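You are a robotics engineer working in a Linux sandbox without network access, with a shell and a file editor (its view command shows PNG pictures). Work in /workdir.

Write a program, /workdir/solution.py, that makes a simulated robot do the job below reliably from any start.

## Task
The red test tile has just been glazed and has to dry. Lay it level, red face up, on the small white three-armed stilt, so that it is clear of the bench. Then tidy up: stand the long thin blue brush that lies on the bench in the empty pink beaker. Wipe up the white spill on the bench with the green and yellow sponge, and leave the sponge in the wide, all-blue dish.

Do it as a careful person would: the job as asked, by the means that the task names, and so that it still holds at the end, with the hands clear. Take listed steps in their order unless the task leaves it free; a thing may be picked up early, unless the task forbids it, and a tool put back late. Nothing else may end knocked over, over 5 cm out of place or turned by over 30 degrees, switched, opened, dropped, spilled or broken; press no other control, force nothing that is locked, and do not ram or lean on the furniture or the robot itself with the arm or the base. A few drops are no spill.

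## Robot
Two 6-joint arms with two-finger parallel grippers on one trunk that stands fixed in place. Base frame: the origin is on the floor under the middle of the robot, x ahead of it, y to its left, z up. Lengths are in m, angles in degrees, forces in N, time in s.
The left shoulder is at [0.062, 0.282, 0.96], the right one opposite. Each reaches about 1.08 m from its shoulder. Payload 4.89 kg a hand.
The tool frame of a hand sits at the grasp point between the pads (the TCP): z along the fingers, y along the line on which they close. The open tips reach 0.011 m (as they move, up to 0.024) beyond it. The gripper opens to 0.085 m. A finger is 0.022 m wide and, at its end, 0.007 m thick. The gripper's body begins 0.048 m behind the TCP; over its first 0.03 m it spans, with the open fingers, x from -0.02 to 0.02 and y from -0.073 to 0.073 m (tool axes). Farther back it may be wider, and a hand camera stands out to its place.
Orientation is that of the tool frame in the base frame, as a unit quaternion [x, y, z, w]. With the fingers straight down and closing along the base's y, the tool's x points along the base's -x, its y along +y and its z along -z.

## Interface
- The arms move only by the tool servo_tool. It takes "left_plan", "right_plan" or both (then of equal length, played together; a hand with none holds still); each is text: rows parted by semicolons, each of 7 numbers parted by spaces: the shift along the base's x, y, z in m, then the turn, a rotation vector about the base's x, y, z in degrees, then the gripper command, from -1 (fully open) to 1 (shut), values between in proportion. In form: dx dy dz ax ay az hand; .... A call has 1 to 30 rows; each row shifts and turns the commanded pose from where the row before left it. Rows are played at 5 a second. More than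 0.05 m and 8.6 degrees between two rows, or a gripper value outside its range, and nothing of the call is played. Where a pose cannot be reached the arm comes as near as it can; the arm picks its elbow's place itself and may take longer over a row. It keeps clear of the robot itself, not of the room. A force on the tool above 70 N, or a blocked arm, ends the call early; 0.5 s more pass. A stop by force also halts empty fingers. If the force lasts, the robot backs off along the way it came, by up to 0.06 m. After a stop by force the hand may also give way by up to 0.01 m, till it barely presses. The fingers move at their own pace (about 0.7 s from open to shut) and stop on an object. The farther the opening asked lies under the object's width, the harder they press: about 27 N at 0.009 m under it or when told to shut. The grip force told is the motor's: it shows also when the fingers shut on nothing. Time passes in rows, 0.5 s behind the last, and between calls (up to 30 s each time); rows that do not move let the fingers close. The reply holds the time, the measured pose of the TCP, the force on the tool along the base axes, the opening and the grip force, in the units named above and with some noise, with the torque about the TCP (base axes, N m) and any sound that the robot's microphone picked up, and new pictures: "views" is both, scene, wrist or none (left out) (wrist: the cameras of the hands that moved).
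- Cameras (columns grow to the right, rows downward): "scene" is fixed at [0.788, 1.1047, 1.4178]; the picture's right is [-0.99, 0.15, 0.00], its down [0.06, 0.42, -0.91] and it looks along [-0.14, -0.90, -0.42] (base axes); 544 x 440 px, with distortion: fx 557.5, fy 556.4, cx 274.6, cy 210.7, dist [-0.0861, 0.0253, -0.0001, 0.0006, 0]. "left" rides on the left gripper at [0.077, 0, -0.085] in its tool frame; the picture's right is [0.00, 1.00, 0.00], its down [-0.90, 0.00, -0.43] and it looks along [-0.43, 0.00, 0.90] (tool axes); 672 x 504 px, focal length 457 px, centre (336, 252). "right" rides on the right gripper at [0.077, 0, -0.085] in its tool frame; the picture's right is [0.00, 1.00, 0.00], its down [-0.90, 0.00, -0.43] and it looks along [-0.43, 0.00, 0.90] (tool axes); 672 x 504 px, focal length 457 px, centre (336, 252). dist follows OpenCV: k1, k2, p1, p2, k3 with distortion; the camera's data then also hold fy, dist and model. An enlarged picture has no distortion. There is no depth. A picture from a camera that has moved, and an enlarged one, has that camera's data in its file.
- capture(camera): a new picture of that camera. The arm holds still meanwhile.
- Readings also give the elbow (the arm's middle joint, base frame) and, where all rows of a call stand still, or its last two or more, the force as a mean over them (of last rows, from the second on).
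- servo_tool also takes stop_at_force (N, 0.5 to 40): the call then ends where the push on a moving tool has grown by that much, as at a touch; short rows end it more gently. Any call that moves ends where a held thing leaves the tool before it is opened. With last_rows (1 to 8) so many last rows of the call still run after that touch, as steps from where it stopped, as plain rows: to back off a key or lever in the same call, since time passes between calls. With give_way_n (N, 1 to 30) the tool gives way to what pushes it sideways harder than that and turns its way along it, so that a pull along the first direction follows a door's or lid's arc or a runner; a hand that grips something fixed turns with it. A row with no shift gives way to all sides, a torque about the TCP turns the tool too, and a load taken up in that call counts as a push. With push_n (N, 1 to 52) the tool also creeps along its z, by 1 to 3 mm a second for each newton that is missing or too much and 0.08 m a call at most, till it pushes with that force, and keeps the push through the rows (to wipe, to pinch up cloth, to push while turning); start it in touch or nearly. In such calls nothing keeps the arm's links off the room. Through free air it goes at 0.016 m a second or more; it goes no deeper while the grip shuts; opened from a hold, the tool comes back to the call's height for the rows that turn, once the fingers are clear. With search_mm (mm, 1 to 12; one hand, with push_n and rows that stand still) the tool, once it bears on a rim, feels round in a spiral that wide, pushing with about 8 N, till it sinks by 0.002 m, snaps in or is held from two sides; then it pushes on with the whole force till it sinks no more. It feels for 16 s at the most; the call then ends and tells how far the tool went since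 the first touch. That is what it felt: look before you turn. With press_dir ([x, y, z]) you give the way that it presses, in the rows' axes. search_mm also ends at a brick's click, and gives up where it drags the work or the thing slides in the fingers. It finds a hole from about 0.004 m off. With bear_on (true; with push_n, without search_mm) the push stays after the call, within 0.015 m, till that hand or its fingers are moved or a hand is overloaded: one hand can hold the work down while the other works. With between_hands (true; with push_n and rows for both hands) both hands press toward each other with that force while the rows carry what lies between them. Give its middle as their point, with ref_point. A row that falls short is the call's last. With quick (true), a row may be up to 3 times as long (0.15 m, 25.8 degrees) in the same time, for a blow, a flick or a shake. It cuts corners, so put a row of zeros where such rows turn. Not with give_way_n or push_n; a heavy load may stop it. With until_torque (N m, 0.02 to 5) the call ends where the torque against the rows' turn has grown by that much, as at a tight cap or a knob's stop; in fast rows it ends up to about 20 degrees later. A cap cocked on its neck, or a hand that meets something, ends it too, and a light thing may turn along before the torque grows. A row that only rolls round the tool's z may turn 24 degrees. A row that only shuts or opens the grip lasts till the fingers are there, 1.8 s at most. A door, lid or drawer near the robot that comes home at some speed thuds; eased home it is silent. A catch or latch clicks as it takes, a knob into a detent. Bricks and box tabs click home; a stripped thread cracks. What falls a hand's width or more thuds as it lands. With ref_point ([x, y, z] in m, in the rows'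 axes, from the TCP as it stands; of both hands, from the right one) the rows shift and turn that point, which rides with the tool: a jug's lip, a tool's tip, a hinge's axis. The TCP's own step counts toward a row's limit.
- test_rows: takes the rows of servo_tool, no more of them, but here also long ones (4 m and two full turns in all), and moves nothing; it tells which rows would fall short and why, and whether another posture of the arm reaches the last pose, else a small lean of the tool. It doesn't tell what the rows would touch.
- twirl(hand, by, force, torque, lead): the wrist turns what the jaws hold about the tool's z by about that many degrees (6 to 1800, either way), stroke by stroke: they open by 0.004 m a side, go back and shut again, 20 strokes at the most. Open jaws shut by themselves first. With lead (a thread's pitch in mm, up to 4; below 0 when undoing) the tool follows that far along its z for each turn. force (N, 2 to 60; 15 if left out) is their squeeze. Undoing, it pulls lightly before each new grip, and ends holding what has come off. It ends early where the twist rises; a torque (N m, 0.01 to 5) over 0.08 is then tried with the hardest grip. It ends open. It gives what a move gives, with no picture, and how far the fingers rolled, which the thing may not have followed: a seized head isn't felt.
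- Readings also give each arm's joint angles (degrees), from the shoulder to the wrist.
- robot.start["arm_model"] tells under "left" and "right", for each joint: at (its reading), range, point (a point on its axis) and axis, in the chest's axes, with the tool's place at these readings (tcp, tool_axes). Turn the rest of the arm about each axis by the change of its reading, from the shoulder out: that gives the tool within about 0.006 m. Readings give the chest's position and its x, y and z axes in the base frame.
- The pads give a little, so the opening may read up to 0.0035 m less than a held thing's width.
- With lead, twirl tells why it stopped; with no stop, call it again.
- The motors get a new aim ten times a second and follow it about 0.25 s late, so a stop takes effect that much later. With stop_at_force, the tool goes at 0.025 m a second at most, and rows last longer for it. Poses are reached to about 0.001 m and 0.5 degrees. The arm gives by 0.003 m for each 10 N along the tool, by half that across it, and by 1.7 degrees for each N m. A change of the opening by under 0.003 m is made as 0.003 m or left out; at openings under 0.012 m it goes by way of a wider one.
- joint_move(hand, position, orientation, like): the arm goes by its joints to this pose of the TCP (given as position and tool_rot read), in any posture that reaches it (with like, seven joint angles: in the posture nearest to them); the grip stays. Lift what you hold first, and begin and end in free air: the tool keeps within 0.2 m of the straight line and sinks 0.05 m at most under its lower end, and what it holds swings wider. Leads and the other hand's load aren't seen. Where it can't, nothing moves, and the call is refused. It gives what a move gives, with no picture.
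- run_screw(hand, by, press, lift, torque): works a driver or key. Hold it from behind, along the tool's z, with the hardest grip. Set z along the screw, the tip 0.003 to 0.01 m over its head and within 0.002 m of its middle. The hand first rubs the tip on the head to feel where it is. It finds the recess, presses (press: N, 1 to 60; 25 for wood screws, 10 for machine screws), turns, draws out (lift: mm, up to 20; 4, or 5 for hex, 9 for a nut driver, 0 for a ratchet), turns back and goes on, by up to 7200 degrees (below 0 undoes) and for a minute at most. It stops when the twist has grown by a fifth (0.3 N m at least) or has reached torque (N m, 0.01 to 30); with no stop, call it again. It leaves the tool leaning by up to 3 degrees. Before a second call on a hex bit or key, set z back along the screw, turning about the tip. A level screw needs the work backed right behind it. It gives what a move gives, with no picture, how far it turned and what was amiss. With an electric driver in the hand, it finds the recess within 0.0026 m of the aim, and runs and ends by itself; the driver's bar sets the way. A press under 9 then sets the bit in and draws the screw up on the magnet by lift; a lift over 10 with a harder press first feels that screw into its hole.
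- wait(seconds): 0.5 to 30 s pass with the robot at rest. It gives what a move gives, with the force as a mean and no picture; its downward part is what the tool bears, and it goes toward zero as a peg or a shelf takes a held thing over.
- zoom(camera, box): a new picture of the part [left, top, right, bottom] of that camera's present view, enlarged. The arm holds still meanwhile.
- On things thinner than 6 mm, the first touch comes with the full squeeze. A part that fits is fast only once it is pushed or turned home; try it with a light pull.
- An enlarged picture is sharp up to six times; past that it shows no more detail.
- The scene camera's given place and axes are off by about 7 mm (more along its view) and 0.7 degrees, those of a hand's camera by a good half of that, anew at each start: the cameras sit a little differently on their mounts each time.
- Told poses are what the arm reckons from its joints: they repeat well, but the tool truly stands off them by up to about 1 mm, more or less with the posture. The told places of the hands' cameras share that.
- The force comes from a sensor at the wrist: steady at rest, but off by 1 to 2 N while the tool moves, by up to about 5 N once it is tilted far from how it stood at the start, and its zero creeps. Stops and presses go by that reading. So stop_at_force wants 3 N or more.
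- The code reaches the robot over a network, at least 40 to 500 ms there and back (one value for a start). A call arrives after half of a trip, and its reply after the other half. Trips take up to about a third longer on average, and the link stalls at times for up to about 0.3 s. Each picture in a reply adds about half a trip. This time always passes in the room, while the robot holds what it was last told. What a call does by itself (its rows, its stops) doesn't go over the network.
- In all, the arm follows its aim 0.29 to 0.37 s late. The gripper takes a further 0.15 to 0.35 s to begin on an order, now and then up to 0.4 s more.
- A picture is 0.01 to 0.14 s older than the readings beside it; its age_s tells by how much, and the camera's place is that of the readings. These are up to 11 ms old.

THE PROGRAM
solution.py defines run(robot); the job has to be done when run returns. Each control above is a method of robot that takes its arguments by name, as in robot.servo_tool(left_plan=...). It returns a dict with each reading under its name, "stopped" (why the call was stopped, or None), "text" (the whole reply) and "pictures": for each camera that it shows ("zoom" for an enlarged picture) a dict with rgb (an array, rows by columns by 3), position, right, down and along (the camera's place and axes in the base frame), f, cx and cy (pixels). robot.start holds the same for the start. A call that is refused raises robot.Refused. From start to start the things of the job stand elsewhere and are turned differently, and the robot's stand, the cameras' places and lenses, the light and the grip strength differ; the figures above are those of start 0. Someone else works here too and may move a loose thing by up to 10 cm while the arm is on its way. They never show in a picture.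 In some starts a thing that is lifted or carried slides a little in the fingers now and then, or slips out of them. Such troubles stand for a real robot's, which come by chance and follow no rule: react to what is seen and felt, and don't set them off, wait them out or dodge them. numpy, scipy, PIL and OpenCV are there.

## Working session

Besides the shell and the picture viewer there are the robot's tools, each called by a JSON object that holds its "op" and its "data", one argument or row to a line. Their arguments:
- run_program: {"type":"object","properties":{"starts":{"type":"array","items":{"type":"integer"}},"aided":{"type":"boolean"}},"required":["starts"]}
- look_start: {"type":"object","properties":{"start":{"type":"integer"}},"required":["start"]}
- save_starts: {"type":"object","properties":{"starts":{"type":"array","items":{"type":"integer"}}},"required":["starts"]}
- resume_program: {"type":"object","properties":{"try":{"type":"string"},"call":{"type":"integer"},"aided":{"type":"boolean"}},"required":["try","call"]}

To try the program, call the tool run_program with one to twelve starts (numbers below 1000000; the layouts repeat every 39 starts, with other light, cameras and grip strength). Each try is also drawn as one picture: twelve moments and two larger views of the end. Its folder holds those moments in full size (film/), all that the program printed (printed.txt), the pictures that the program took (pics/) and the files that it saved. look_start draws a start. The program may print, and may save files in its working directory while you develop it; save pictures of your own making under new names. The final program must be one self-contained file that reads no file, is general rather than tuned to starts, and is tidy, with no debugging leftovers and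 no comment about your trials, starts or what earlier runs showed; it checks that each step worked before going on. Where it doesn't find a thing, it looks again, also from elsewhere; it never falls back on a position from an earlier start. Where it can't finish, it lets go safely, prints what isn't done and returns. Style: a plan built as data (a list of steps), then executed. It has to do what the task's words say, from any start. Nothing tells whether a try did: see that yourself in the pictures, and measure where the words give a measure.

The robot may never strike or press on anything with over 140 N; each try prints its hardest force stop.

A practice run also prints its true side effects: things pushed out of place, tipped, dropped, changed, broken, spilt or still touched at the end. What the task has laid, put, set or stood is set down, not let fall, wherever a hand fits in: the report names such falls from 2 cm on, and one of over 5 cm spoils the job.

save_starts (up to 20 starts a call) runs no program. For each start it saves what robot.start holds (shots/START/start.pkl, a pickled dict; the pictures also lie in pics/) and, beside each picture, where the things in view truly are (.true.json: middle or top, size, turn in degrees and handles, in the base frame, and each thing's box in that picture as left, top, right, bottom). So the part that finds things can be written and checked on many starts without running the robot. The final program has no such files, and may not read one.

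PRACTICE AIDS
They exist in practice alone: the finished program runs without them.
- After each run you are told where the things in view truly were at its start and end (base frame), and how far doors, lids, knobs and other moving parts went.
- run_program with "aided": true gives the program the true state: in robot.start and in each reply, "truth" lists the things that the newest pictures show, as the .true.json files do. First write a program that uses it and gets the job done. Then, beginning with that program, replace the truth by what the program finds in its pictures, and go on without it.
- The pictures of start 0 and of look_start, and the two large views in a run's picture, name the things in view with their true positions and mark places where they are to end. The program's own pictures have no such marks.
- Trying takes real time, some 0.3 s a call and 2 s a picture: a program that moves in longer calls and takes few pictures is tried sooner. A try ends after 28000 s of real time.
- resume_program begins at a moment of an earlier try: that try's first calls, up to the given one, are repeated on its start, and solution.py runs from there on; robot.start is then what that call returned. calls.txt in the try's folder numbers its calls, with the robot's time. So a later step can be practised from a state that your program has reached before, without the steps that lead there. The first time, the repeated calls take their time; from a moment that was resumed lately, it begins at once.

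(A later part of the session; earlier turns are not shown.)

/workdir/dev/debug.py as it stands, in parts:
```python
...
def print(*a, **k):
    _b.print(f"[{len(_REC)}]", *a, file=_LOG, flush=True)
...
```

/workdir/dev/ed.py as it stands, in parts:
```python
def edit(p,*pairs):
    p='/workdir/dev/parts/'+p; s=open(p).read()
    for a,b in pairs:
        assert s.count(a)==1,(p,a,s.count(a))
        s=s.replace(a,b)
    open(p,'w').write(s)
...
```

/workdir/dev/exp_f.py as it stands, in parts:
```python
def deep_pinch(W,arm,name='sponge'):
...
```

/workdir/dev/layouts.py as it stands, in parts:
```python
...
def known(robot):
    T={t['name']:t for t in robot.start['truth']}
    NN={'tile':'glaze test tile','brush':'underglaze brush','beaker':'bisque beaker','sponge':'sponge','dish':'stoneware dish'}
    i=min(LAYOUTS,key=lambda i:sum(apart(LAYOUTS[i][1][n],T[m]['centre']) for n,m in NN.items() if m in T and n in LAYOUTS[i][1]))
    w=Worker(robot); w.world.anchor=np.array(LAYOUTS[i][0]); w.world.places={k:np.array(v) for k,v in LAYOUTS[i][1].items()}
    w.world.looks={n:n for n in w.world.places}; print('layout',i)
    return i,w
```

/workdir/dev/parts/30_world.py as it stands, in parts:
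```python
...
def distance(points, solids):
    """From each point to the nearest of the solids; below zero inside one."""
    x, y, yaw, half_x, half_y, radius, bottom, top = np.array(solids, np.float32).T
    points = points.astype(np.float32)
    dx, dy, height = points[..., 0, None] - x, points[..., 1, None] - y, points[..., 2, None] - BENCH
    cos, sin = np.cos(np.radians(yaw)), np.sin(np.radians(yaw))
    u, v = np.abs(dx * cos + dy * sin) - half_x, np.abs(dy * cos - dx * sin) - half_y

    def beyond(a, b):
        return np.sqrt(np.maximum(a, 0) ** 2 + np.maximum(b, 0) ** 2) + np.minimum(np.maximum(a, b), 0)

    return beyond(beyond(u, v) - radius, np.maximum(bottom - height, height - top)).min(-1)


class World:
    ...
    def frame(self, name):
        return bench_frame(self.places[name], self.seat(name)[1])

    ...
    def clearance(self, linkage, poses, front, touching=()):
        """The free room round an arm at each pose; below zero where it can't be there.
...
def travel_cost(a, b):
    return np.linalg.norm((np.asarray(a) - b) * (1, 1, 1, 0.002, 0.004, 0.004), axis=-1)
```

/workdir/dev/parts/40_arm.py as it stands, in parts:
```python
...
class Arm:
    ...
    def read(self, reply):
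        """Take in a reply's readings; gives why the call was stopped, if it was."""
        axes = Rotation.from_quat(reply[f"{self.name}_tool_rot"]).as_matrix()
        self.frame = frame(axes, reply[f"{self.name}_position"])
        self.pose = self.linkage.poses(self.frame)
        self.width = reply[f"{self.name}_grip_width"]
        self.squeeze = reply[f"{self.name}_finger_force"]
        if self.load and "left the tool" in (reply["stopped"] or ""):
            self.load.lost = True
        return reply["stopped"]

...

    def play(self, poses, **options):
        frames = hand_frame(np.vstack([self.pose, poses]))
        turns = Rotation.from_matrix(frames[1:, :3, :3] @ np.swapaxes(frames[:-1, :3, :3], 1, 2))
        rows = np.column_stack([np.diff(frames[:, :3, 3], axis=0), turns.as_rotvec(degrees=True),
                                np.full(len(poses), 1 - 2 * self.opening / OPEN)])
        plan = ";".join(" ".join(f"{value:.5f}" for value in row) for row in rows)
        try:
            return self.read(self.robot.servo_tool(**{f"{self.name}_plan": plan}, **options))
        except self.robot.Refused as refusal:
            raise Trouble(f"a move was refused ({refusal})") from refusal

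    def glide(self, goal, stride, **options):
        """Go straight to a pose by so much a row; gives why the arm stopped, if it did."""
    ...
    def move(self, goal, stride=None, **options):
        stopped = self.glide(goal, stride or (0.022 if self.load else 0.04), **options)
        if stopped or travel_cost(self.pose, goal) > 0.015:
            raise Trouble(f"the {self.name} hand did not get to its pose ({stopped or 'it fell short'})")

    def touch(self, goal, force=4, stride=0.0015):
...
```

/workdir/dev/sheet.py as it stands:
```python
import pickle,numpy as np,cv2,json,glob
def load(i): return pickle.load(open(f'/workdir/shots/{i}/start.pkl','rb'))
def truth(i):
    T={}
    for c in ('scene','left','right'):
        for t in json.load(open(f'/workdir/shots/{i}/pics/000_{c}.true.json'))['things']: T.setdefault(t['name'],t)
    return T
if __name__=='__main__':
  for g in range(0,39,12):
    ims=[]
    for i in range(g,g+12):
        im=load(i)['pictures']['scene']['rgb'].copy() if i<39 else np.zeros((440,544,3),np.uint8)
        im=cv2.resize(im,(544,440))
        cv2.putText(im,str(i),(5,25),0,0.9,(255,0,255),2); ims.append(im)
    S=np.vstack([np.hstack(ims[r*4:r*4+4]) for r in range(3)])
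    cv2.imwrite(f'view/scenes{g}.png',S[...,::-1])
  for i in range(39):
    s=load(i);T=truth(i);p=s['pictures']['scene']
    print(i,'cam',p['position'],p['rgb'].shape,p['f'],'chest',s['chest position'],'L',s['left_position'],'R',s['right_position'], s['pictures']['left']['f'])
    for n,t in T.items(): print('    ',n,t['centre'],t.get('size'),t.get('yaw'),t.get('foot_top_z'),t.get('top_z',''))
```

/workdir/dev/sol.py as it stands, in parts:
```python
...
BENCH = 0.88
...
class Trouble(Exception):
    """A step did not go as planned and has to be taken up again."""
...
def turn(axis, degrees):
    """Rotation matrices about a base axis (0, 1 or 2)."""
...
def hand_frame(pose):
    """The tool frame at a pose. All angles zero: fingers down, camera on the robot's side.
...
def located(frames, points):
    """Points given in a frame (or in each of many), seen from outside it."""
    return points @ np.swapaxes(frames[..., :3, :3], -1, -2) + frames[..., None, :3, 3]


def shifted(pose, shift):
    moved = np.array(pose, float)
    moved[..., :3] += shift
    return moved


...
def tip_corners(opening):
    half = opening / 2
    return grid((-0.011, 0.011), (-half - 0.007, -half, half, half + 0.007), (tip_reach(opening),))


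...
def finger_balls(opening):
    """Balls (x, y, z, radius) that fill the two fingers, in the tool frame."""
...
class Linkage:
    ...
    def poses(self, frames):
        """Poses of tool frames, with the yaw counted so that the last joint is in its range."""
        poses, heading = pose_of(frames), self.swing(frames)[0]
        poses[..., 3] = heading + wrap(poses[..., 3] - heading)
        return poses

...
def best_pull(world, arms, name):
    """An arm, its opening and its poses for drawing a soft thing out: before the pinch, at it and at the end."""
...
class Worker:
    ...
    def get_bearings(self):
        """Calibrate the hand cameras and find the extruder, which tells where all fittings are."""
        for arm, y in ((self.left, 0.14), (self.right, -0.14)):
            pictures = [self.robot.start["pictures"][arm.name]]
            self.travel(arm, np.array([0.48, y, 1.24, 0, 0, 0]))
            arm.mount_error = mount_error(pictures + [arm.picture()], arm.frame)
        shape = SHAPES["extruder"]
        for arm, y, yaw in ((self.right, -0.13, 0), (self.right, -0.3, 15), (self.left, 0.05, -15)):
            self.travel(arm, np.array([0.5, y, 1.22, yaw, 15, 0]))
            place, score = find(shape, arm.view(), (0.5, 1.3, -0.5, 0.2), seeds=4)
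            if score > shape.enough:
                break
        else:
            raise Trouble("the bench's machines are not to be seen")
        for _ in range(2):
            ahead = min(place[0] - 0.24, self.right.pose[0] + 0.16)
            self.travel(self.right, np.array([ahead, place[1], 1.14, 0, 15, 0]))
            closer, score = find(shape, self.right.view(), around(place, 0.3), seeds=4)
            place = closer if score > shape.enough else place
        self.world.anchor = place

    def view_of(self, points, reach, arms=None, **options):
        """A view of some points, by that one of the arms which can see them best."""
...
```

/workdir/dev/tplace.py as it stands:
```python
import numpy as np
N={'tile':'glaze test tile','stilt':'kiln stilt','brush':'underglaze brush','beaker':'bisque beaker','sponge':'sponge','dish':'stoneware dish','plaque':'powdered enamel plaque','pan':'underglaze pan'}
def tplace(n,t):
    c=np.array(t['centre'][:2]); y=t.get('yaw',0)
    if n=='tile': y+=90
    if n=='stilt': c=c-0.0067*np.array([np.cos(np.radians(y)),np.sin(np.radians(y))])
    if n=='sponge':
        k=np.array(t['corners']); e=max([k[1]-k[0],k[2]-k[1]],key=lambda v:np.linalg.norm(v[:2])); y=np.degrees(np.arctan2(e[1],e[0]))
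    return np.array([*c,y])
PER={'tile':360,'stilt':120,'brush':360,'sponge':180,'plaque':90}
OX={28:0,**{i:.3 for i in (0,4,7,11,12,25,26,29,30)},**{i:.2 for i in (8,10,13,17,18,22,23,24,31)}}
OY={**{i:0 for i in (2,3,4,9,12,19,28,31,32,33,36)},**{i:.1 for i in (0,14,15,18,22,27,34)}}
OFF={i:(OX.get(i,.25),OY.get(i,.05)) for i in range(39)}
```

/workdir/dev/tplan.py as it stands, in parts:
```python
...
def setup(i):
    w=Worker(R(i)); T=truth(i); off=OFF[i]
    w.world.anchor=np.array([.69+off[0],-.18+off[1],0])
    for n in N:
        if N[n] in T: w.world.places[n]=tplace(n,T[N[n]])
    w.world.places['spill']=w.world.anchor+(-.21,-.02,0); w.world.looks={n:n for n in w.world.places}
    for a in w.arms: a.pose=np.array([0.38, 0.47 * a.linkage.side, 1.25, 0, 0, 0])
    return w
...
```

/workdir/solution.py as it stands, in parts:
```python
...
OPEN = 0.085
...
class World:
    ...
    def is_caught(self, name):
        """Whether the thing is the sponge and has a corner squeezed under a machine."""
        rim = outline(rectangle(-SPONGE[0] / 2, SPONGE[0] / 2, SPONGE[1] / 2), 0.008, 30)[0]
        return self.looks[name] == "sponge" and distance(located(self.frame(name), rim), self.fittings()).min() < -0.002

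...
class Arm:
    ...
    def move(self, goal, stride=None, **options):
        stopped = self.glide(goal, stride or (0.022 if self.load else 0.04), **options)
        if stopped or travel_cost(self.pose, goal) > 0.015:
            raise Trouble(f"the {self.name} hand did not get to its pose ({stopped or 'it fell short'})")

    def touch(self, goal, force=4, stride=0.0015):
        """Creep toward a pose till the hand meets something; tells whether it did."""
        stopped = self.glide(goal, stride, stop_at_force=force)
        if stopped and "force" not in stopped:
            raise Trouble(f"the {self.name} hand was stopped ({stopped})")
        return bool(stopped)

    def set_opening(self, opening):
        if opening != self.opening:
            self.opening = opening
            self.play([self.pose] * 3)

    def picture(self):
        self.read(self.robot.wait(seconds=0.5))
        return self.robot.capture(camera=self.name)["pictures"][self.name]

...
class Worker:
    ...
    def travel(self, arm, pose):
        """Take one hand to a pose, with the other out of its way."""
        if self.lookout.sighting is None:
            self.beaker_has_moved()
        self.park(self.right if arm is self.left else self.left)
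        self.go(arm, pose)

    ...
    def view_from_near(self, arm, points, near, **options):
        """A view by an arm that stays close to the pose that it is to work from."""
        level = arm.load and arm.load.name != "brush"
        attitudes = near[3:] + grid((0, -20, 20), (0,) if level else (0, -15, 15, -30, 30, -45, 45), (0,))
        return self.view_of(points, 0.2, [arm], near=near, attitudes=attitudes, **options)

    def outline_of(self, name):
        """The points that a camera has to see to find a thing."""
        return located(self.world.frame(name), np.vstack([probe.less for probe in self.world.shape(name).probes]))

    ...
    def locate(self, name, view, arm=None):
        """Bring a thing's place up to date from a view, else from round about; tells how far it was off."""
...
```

```bash
cd /workdir; cat dev/debug.py dev/build.sh dev/exp.sh dev/ed.py dev/exp_f.py dev/brief.sh; ls; ls tries 2>/dev/null | tail -30
```

```text
# ---- development wrapper
import pickle as _pickle, time as _time, traceback as _tb, builtins as _b
_LOG = open("log.txt", "w")
_REC = []
def print(*a, **k):
    _b.print(f"[{len(_REC)}]", *a, file=_LOG, flush=True)
class _Spy:
    def __init__(s, r): s.r, s.start, s.Refused = r, r.start, r.Refused
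    def __getattr__(s, n):
        f = getattr(s.r, n)
        def g(**k):
            rep = f(**k)
            import sys
            fr, st = sys._getframe(1), []
            while fr and fr.f_code.co_name != 'run':
                st.append(fr.f_code.co_name); fr = fr.f_back
            w = _W[0] if _W else None
            info = dict(stack=st[::-1])
            if w and n == 'capture':
                a = w.left if k['camera'] == 'left' else w.right
                info.update(frame=a.frame, err=a.mount_error, width=a.width, load=a.load and (a.load.name, a.load.frame.copy()), places=dict(w.world.places), anchor=w.world.anchor)
            rr = {kk: v for kk, v in rep.items() if kk not in ('text', 'pictures')}
            if n == 'capture':
                p = dict(rep['pictures'][k['camera']]); p['rgb'] = cv2.imencode('.png', p['rgb'])[1]; rr['picture'] = p
            if n == 'zoom':
                p = dict(rep['pictures']['zoom']); p['rgb'] = cv2.imencode('.jpg', p['rgb'])[1]; rr['zoomed'] = p
            if w: info['loads'] = [a.load and (a.load.name, a.load.frame.copy()) for a in w.arms]
            _REC.append((n, k, rr, info))
            if rep.get('stopped') and 'as was asked' not in rep['stopped']: print('STOPPED', rep['stopped'], st[::-1])
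            if 'sound' in rep.get('text', ''): print('SOUND', [l for l in rep['text'].split('\n') if 'sound' in l])
            if rep.get('clock', 0) > 950: raise RuntimeError('dev time limit')
            return rep
        return g
_W = []
_init = Worker.__init__
def _init2(self, robot): _init(self, robot); _W[:] = [self]
Worker.__init__ = _init2
_run = run
def run(robot):
    t = _time.time(); c = _time.process_time()
    try:
        _run(_Spy(robot))
    except Exception:
        print(_tb.format_exc()); _b.print(_tb.format_exc().splitlines()[-1])
    finally:
        print('calls', len(_REC), 'pics', sum(r[0] == 'capture' for r in _REC), 'real %.0f cpu %.0f' % (_time.time() - t, _time.process_time() - c), 'clock', [r[2].get('clock') for r in _REC if 'clock' in r[2]][-1:])
        _pickle.dump(_REC, open('rec.pkl', 'wb'))
cd /workdir; cat dev/parts/*.py > dev/sol.py; cat dev/sol.py dev/debug.py > solution.py
cd /workdir; cat dev/parts/*.py > dev/sol.py; cat dev/sol.py dev/layouts.py dev/$1 dev/debug.py > solution.py
def edit(p,*pairs):
    p='/workdir/dev/parts/'+p; s=open(p).read()
    for a,b in pairs:
        assert s.count(a)==1,(p,a,s.count(a))
        s=s.replace(a,b)
    open(p,'w').write(s)
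def between(p,a,b,new):
    p='/workdir/dev/parts/'+p; s=open(p).read()
    i=s.index(a); j=s.index(b,i+1) if b else len(s)
    open(p,'w').write(s[:i]+new+s[j:])
def deep_pinch(W,arm,name='sponge'):
    F=W.frame(name)
    if F[0,0]<0: F=F@frame(turn(2,180))
    best=None
    for opening in (.07,.085):
        sk,pi,ro,al,asd,end=grid(np.arange(-40,41,5),np.arange(15,56,5),np.arange(-16,17,4),(-.03,-.02,-.01,0),(0,-.005,.005),(0,180)).T
        sg=np.where(end,-1,1)
        tools=hand_frame(np.column_stack([np.zeros((len(sk),3)),sk+end,pi*sg,ro]))
        tips=np.vstack([tip_corners(x) for x in (opening,.06,.04,.02)])
        tools[:,2,3]=.002-located(tools,tips)[...,2].min(1)
        pads=located(tools,pad_points(.03)[::7]); b=pads[...,2:]<.032
        tools[:,:2,3]=np.column_stack([al,asd])-(pads[...,:2]*b).sum(1)/b.sum(1)
        fg=moved_balls(frame(origin=BENCH*UP)@tools,finger_balls(opening))
        gaps=(distance(fg[...,:3],[W.body(name)])-fg[...,3]).min(1)
        cost=.00025*abs(sk)+.0002*pi+.001*abs(ro)+.2*abs(asd)+40*al**2+np.maximum(.002-gaps,0)
        ok=gaps>-.003; tools,cost=tools[ok],cost[ok]
        poses=arm.linkage.poses(F@tools); entries=backed(poses,.04/-tools[:,2,2,None])
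        room=np.full(len(poses),.007)
        for s in (0,.5,1):
            r=room>.003
            if r.any(): room[r]=np.minimum(room[r],W.clearance(arm.linkage,(poses+s*(entries-poses))[r],finger_balls(opening),(name,'bench','spill')))
        m=np.where(room>.003,2.5*room-cost,-9); k=np.argmax(m)
        if best is None or m[k]>best[0]: best=(m[k],opening,entries[k],poses[k],(np.linalg.inv(F)@hand_frame(poses[k]))[:2,3].round(3),room[k])
    return best
def run(robot):
    import os,re
    i,w=known(robot); W=w.world; arm=w.left; name='sponge'
    S=int(re.search(r'start(\d+)',os.getcwd()).group(1))//39%6
    def say(t):
        r=robot.wait(seconds=.5); arm.read(r); f=np.array(r[arm.name+'_contact_force'])
        print(t,round(arm.width*1000),round(arm.squeeze),f.round().astype(int).tolist()); return np.hypot(*f[:2])
    def look(entry):
        w.locate(name,w.view_from_near(arm,w.outline_of(name),entry,subject=name))
        rim=located(W.frame(name),outline(rectangle(-.045,.045,.03),.008,30)[0])
        print('now',W.looks[name],(W.places[name]-W.anchor).round(3).tolist(),'under',round(rim[:,1].max()-W.anchor[1]-.195,4))
    if i==27:
        _,opening,entry,pose,end=best_pull(W,[arm],name)
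        arm.set_opening(opening); w.travel(arm,entry); arm.touch(pose,force=10,stride=.004)
        arm.set_opening(.035); arm.glide(shifted(pose,(-.018,.022,0)),.004); say('swung')
        arm.set_opening(.06); arm.move(shifted(arm.pose,(entry-pose)[:3]),stride=.008); arm.set_opening(OPEN); look(entry)
    for attempt in range(3):
        m,opening,entry,pose,loc,room=deep_pinch(W,arm); print('PINCH',round(m,3),opening,pose[3:].round().tolist(),loc,round(room,3))
        if m<-1: break
        arm.set_opening(opening); w.travel(arm,entry); arm.touch(pose,force=10,stride=.004)
        arm.set_opening({4:.008,5:.018}.get(S,.014)); say('shut')
        base=pose
        if S in (2,3):
            for tw in (45,35,25,15,0):
                base=arm.linkage.poses(hand_frame(shifted(pose,(-.012,0,.004)))@frame(turn(2,tw if S==2 else -tw)))
                if W.clearance(arm.linkage,np.vstack([line(pose,base,5),line(base,shifted(base,(-.09,0,0)),6)]),finger_balls(.02),(name,'bench','spill')).min()>.003: break
            arm.glide(base,.008); say(f'twist{tw}')
        way=np.array([-1,0,.4 if S==1 else 0])
        if S==4:
            for y in (-.5,-.4,-.3,-.2,-.1,0):
                way[1]=y
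                if W.clearance(arm.linkage,line(pose,shifted(pose,.07*way),9),finger_balls(.02),(name,'bench','spill')).min()>.003: break
            print('y',y)
        peak=0; st=None
        for k in range(2,9):
            st=arm.glide(shifted(base,(.01*k*way if k<8 else .07*way-(.01,0,0))),.005); f=say(k)
            if st or (peak>8 and f<.5*peak): break
            peak=max(peak,f)
        arm.picture()
        if S in (1,2,3): arm.glide(np.array([*arm.pose[:2],pose[2]+.002,*pose[3:]]),.006)
        arm.set_opening(.03); arm.set_opening(.06); arm.move(shifted(arm.pose,(entry-pose)[:3]),stride=.008); arm.set_opening(OPEN); look(entry)
        if not W.is_caught(name): print('FREE'); break
cd /workdir; for d in runs/$1_start*; do echo -n "${d#*start}: "; grep -v -e '^  ' -e layout -e sight -e calls -e STOPPED -e locate -e Traceback $d/log.txt | sed -e 's/^\[[0-9]*\] //' -e 's/\.0\b//g' -e 's/, /,/g' | cut -c1-70 | tr '\n' '|' ; echo; done
dev
pics
runs
shots
solution.py
start0
view
```

```bash
cd /workdir; ls runs | tail -14; d=$(ls -d runs/024_start66*); ls $d; tail -15 $d/log.txt; tail -5 $d/calls.txt; cat $d/printed.txt | tail -5; ls $d/pics | wc -l
```

```text
023_start28
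023_start66
023_start67
024_start105
024_start106
024_start144
024_start145
024_start183
024_start222
024_start261
024_start27
024_start28
024_start300
024_start66
calls.txt
film
film.png
log.txt
pics
printed.txt
solution.py
[159] locate beaker 1 [-0.0013 -0.0007  0.    ]
[160] sight 0.64 [-0.  0.]
[163] load brush 0.0071 26.6 [0.41] [0.41] 0.41 [ 1.  -1.1  2.4]
[165] sight 0.63 [0. 0.]
[167] lower brush False True -0.0019
[168] sight 0.62 [ 0.002 -0.   ]
[175] locate beaker 1 [ 0.     -0.0015  0.    ]
[175] blue 213
[179] stain 1421 0 4404 1 1.0
[182] locate dish 1 [ 0.001  -0.0003  0.    ]
[186] locate sponge 1 [-0.005  -0.0037  0.25  ]
[191] locate sponge 1 [ 0.004   0.0028 -0.25  ]
[214] Trouble: the sponge is no longer where it was.
[235] locate dish 1 [0. 0. 0.]
[238] locate sponge 1 [-0.001 -0.001  0.25 ]
234 328.1 s wait
235 328.2 s capture
236 331.0 s servo_tool
237 332.0 s wait
238 332.1 s capture
160
```

```bash
cd /workdir; cat dev/rec.py dev/multi.py dev/calls.py dev/layouts.py | cut -c1-260; cat dev/tplan.py
```

```text
import pickle,sys,cv2,numpy as np,glob
from mont import *
def rec(run):
    d=glob.glob(f'/workdir/runs/*{run}')[-1] if not run.startswith('/') else run
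    R=pickle.load(open(d+'/rec.pkl','rb'))
    for n,k,r,i in R:
        if 'picture' in r: r['picture']['rgb']=cv2.imdecode(r['picture']['rgb'],1)
    return R
if __name__=='__main__':
    R=rec(sys.argv[1]); lo,hi=(int(sys.argv[2]),int(sys.argv[3])) if len(sys.argv)>3 else (0,9999)
    ims=[lab(r['picture']['rgb'],f"{j} {k['camera'][0]} {'/'.join(s[:7] for s in i['stack'][:-2])}") for j,(n,k,r,i) in enumerate(R) if 'picture' in r and lo<=j<=hi]
    cols=int(sys.argv[4]) if len(sys.argv)>4 else 4
    mont(ims,cols,'/workdir/view/rec.png',min(1,2/cols))
import sys
from rec import *
ims=[]
for spec in sys.argv[2:]:
    run,*r=spec.split(':'); lo,hi=map(int,r) if r else (0,9999)
    R=rec(run)
    ims+=[lab(cv2.resize(r['picture']['rgb'],(672,504)),f"{run[-7:]} {j} {k['camera'][0]} {'/'.join(s[:7] for s in i['stack'][2:-2])}") for j,(n,k,r,i) in enumerate(R) if 'picture' in r and lo<=j<=hi]
cols=int(sys.argv[1]); mont(ims,cols,'/workdir/view/rec.png',min(1,2/cols))
from sol import *
from rec import rec
import sys
R=rec(sys.argv[1]); lo,hi=int(sys.argv[2]),int(sys.argv[3])
for j,(n,k,r,i) in enumerate(R):
    if not lo<=j<=hi or n in('wait','zoom'): continue
    if n=='capture':
        t=[x for x in r.get('truth',[]) if len(sys.argv)>4 and sys.argv[4] in x['name']]
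        print(j,'capture',k['camera'],[(x['centre'],x.get('yaw')) for x in t]); continue
    a='left' if 'left_plan' in k else 'right'
    f=frame(Rotation.from_quat(r[a+'_tool_rot']).as_matrix(),r[a+'_position'])
    p=pose_of(f)
    print(j,a[0],'/'.join(i['stack'][3:-1])[-42:],k[a+'_plan'].count(';')+1,p[:3].round(4),p[3:].round(0),'F',r[a+'_contact_force'],'w',r[a+'_grip_width'],r[a+'_finger_force'],(r['stopped'] or '')[:0] or ('STOP' if r['stopped'] else ''))
LAYOUTS = {0: ([0.99, -0.08, 0.0], {'tile': [0.669, 0.079, -32.0], 'stilt': [0.8381, 0.0137, 128.0], 'brush': [0.853, 0.349, -7.0], 'beaker': [0.732, 0.555, -137.0], 'sponge': [0.947, 0.136, 142.2369], 'dish': [0.89, -0.378, -172.0], 'plaque': [0.714, 0.28, -8
def known(robot):
    T={t['name']:t for t in robot.start['truth']}
    NN={'tile':'glaze test tile','brush':'underglaze brush','beaker':'bisque beaker','sponge':'sponge','dish':'stoneware dish'}
    i=min(LAYOUTS,key=lambda i:sum(apart(LAYOUTS[i][1][n],T[m]['centre']) for n,m in NN.items() if m in T and n in LAYOUTS[i][1]))
    w=Worker(robot); w.world.anchor=np.array(LAYOUTS[i][0]); w.world.places={k:np.array(v) for k,v in LAYOUTS[i][1].items()}
    w.world.looks={n:n for n in w.world.places}; print('layout',i)
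    return i,w
from sol import *
from sheet import load,truth
from tplace import *
import time,sys
class R:
    def __init__(s,i): s.start=load(i)
def setup(i):
    w=Worker(R(i)); T=truth(i); off=OFF[i]
    w.world.anchor=np.array([.69+off[0],-.18+off[1],0])
    for n in N:
        if N[n] in T: w.world.places[n]=tplace(n,T[N[n]])
    w.world.places['spill']=w.world.anchor+(-.21,-.02,0); w.world.looks={n:n for n in w.world.places}
    for a in w.arms: a.pose=np.array([0.38, 0.47 * a.linkage.side, 1.25, 0, 0, 0])
    return w
if __name__=='__main__':
  for i in (map(int,sys.argv[1:]) if sys.argv[1:] else range(39)):
    w=setup(i); W=w.world; out=f'{i:2d}'; t=time.time()
    for n,bases in (('tile',['stilt']),('brush',['beaker']),('sponge',['spill','dish'])):
        G=[goal_at(b,W.places[b]) for b in bases]
        c=best_grip(W,w.arms,n,G)
        if c:
            a,g=c; p,r=room_to_grip(W,a,n,g); L=Load(n,np.linalg.inv(g.frame),g.handling.width)
            out+=f' | {n[:3]} {a.name[0]} p{p[4]:.0f} r{p[5]:.0f} w{g.handling.width*1000:.0f} {r*1000:.0f}/'+'/'.join('%.0f'%(1000*room_to_put(W,a,L,x)[1].max()) for x in G)
            if n=='brush': out+=' x%.0f y%.0f'%(g.frame[0,3]*1000,pose_of(g.frame)[3])
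        else:
            goal=goal_at("bench", open_place(W,n,(0.6,W.places[bases[-1]][1]/3))); c=best_grip(W,w.arms,n,[goal])
            if c: out+=f' | {n[:3]} RELAY {c[0].name[0]} {pose_of(c[1].frame)[[0,4,5]].round(2)} to {goal.frames[0,:2,3].round(2)} {room_to_grip(W,c[0],n,c[1])[1]*1000:.0f}'
            elif n=='sponge':
                try: a,s,e=best_drag(W,w.arms,n); out+=f' | DRAG {a.name[0]} p{s[4]:.0f} {(e-s)[:2].round(2)}'
                except Trouble as e: out+=' | NODRAG'
            else: out+=f' | {n} NONE'
        W.places[n]=W.places[bases[-1]]
        if n=='brush': W.looks['brush']='brush standing'
    print(out,'%.0fs'%(time.time()-t))
```

```bash
cd /workdir/dev; free -g | head -2; cat > tmem.py <<'E'
from tplan import *
import resource
w=setup(27); t=time.time()
r=best_pull(w.world,w.arms,'sponge'); print(r[1:], time.time()-t, resource.getrusage(0).ru_maxrss/1e6,'GB')
E
python tmem.py
```

```text
               total        used        free      shared  buff/cache   available
Mem:               3           0           3           0           0           3
(0.07, array([  0.97498002,   0.06111234,   0.95400165,  25.65484286,
        22.5       , -18.        ]), array([  0.99631075,   0.05693928,   0.91400165,  25.65484286,
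        22.5       , -18.        ]), array([  0.79631075,   0.05693928,   0.91400165,  25.65484286,
        22.5       , -18.        ])) 1.2514023780822754 0.433064 GB
```

```bash
cd /workdir/dev; python - <<'E'
from ed import *
edit('30_world.py',('''    x, y, yaw, half_x, half_y, radius, bottom, top = np.array(solids, np.float32).T
    points = points.astype(np.float32)
''','''    if len(points) > 1 and points.size * len(solids) > 1e6:
        return np.concatenate([distance(half, solids) for half in np.array_split(points, 2)])
    x, y, yaw, half_x, half_y, radius, bottom, top = np.array(solids, np.float32).T
    points = points.astype(np.float32)
'''))
edit('40_arm.py',('''    def play(self, poses, **options):
        frames = hand_frame(np.vstack([self.pose, poses]))
''','''    def play(self, poses, start=None, **options):
        """Go through poses, counted from start if a load keeps the hand off where it was last sent."""
        frames = hand_frame(np.vstack([self.pose if start is None else start, poses]))
'''),('''        stopped = self.glide(goal, stride or (0.022 if self.load else 0.04), **options)
        if stopped or travel_cost(self.pose, goal) > 0.015:
            raise Trouble(f"the {self.name} hand did not get to its pose ({stopped or 'it fell short'})")
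''','''        for _ in range(2):
            stopped = self.glide(goal, stride or (0.022 if self.load else 0.04), **options)
            if stopped:
                break
            if travel_cost(self.pose, goal) < 0.015:
                return
        raise Trouble(f"the {self.name} hand did not get to its pose ({stopped or 'it fell short'})")
'''),('''        self.squeeze = reply[f"{self.name}_finger_force"]
''','''        self.squeeze = reply[f"{self.name}_finger_force"]
        self.force = np.array(reply[f"{self.name}_contact_force"])
'''))
E
cd /workdir; sh dev/build.sh; cd dev; python tmem.py; python - <<'E'
from tplan import *
src=open('exp_f.py').read(); exec(src[:src.index('def run')])
def tug(arm,pose,twist,length=.12,ramp_=.04,n=25):
    s=np.linspace(0,length,n); tip=frame(origin=(0,0,.018))
    F=hand_frame(shifted(np.tile(pose,(n,1)),s[:,None]*(-1,0,0)))@frame(turn(2,twist*np.minimum(s/ramp_,1)))
    F[:,2,3]+=BENCH+.002-located(F,tip_corners(.014))[...,2].min(1)
    return arm.linkage.poses(F)
for i in (27,28,0,35):
    w=setup(i); W=w.world; arm=w.left
    print(i,(W.places['sponge']-W.anchor).round(3))
    for nm,pose in (('shallow',best_pull(W,[arm],'sponge')[3]),('deep',deep_pinch(W,arm)[3])):
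        print(' ',nm,(np.linalg.inv(W.frame('sponge'))@hand_frame(pose))[:3,3].round(3),pose[3:].round(),[(tw,round(1000*W.clearance(arm.linkage,tug(arm,pose,tw),finger_balls(.014),('sponge','bench','spill')).min())) for tw in (-90,-45,0,45,70,90,120,150)])
E
```

```text
(0.07, array([  0.97498002,   0.06111234,   0.95400165,  25.65484286,
        22.5       , -18.        ]), array([  0.99631075,   0.05693928,   0.91400165,  25.65484286,
        22.5       , -18.        ]), array([  0.79631075,   0.05693928,   0.91400165,  25.65484286,
        22.5       , -18.        ])) 1.2162625789642334 0.37372 GB
27 [ 8.70000e-02  1.53000e-01 -1.31845e+02]
  shallow [ 0.032 -0.012  0.034] [ 26.  23. -18.] [(-90, -2), (-45, 18), (0, 18), (45, 13), (70, 13), (90, 13), (120, 14), (150, 13)]
  deep [ 0.014 -0.004  0.033] [-147.  -35.   16.] [(-90, 10), (-45, 13), (0, 15), (45, -7), (70, -40), (90, -30), (120, -38), (150, -31)]
28 [   0.162    0.157 -149.146]
  shallow [ 0.035 -0.003  0.031] [ 16.  38. -12.] [(-90, -20), (-45, -12), (0, 9), (45, 9), (70, 9), (90, 9), (120, -6), (150, -10)]
  deep [ 0.015 -0.002  0.029] [-4. 45.  8.] [(-90, -14), (-45, 4), (0, 4), (45, 4), (70, -5), (90, -16), (120, -16), (150, -16)]
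0 [-4.30000e-02  2.16000e-01  1.42237e+02]
  shallow [0.011 0.    0.027] [-30.   7.   0.] [(-90, 28), (-45, 28), (0, 28), (45, 28), (70, 28), (90, 28), (120, 28), (150, -1)]
  deep [0.002 0.005 0.028] [-33.  15.   0.] [(-90, 22), (-45, 22), (0, 22), (45, 22), (70, 22), (90, 22), (120, 22), (150, -5)]
35 [-3.90000e-02  2.88000e-01  1.70433e+02]
  shallow [0.    0.    0.026] [-10.   0.   0.] [(-90, 18), (-45, 18), (0, 18), (45, 18), (70, 18), (90, 18), (120, 18), (150, 18)]
  deep [0.002 0.    0.028] [-10.  15.   0.] [(-90, 18), (-45, 18), (0, 18), (45, 18), (70, 18), (90, 18), (120, 18), (150, 18)]
```

```bash
cd /workdir/dev; python - <<'E'
src=open('exp_f.py').read()
open('exp_g.py','w').write(src[:src.index('def run')]+'''
def tug(arm,pose,twist,length=.12,ramp_=.04,n=25):
    s=np.linspace(0,length,n)
    F=hand_frame(shifted(np.tile(pose,(n,1)),s[:,None]*(-1,0,0)))@frame(turn(2,twist*np.minimum(s/ramp_,1)))
    F[:,2,3]+=BENCH+.002-located(F,tip_corners(.014))[...,2].min(1)
    return arm.linkage.poses(F)
def run(robot):
    import os,re
    i,w=known(robot); W=w.world; arm=w.left; name='sponge'
    S=int(re.search(r'start(\\d+)',os.getcwd()).group(1))//39%6
    deep,twist,asked={27:[(0,45,.012),(0,90,.012),(0,135,.012),(0,90,.006),(1,-90,.012),(0,135,.02)],28:[(0,45,.012),(0,90,.012),(1,45,.014),(0,90,.006),(1,-45,.014),(0,90,.02)]}[i][S]
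    print('V',deep,twist,asked)
    def look(entry):
        w.locate(name,w.view_from_near(arm,w.outline_of(name),entry,subject=name))
        print('now',W.looks[name],(W.places[name]-W.anchor).round(3).tolist())
    for attempt in range(3):
        if deep: m,opening,entry,pose,loc,room=deep_pinch(W,arm)
        else: _,opening,entry,pose,end=best_pull(W,[arm],name)
        arm.set_opening(opening); w.travel(arm,entry); arm.touch(pose,force=10,stride=.004)
        arm.set_opening(asked); out=[f'{arm.width*1000:.0f}/{arm.squeeze:.0f}']
        for tw in twist*np.array([1,.75,.5,.25,0]):
            way=tug(arm,pose,tw,n=49)
            if W.clearance(arm.linkage,way,finger_balls(.014),(name,'bench','spill')).min()>.003: break
        peak=0; last=arm.pose
        for k in range(1,49,6):
            st=arm.play(way[k:k+6],start=last); last=way[k+5]; f=np.hypot(*arm.force[:2])
            out.append(f'{f:.0f}/{arm.squeeze:.0f}')
            if st or (peak>8 and f<.4*peak): break
            peak=max(peak,f)
        print(round(tw),' '.join(out),'ST' if st else '')
        arm.picture()
        arm.glide(np.array([*arm.pose[:2],pose[2]+.002,*pose[3:]]),.008)
        arm.set_opening(.03); arm.set_opening(.065); arm.move(shifted(arm.pose,(entry-pose)[:3]),stride=.008); arm.set_opening(OPEN); arm.picture(); look(entry)
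        if not W.is_caught(name): print('FREE'); break
''')
E
cd /workdir; sh dev/exp.sh exp_g.py; python -c "import ast;s=open('solution.py').read();ast.parse(s);print('def tug' in s)"
```

```text
True
```

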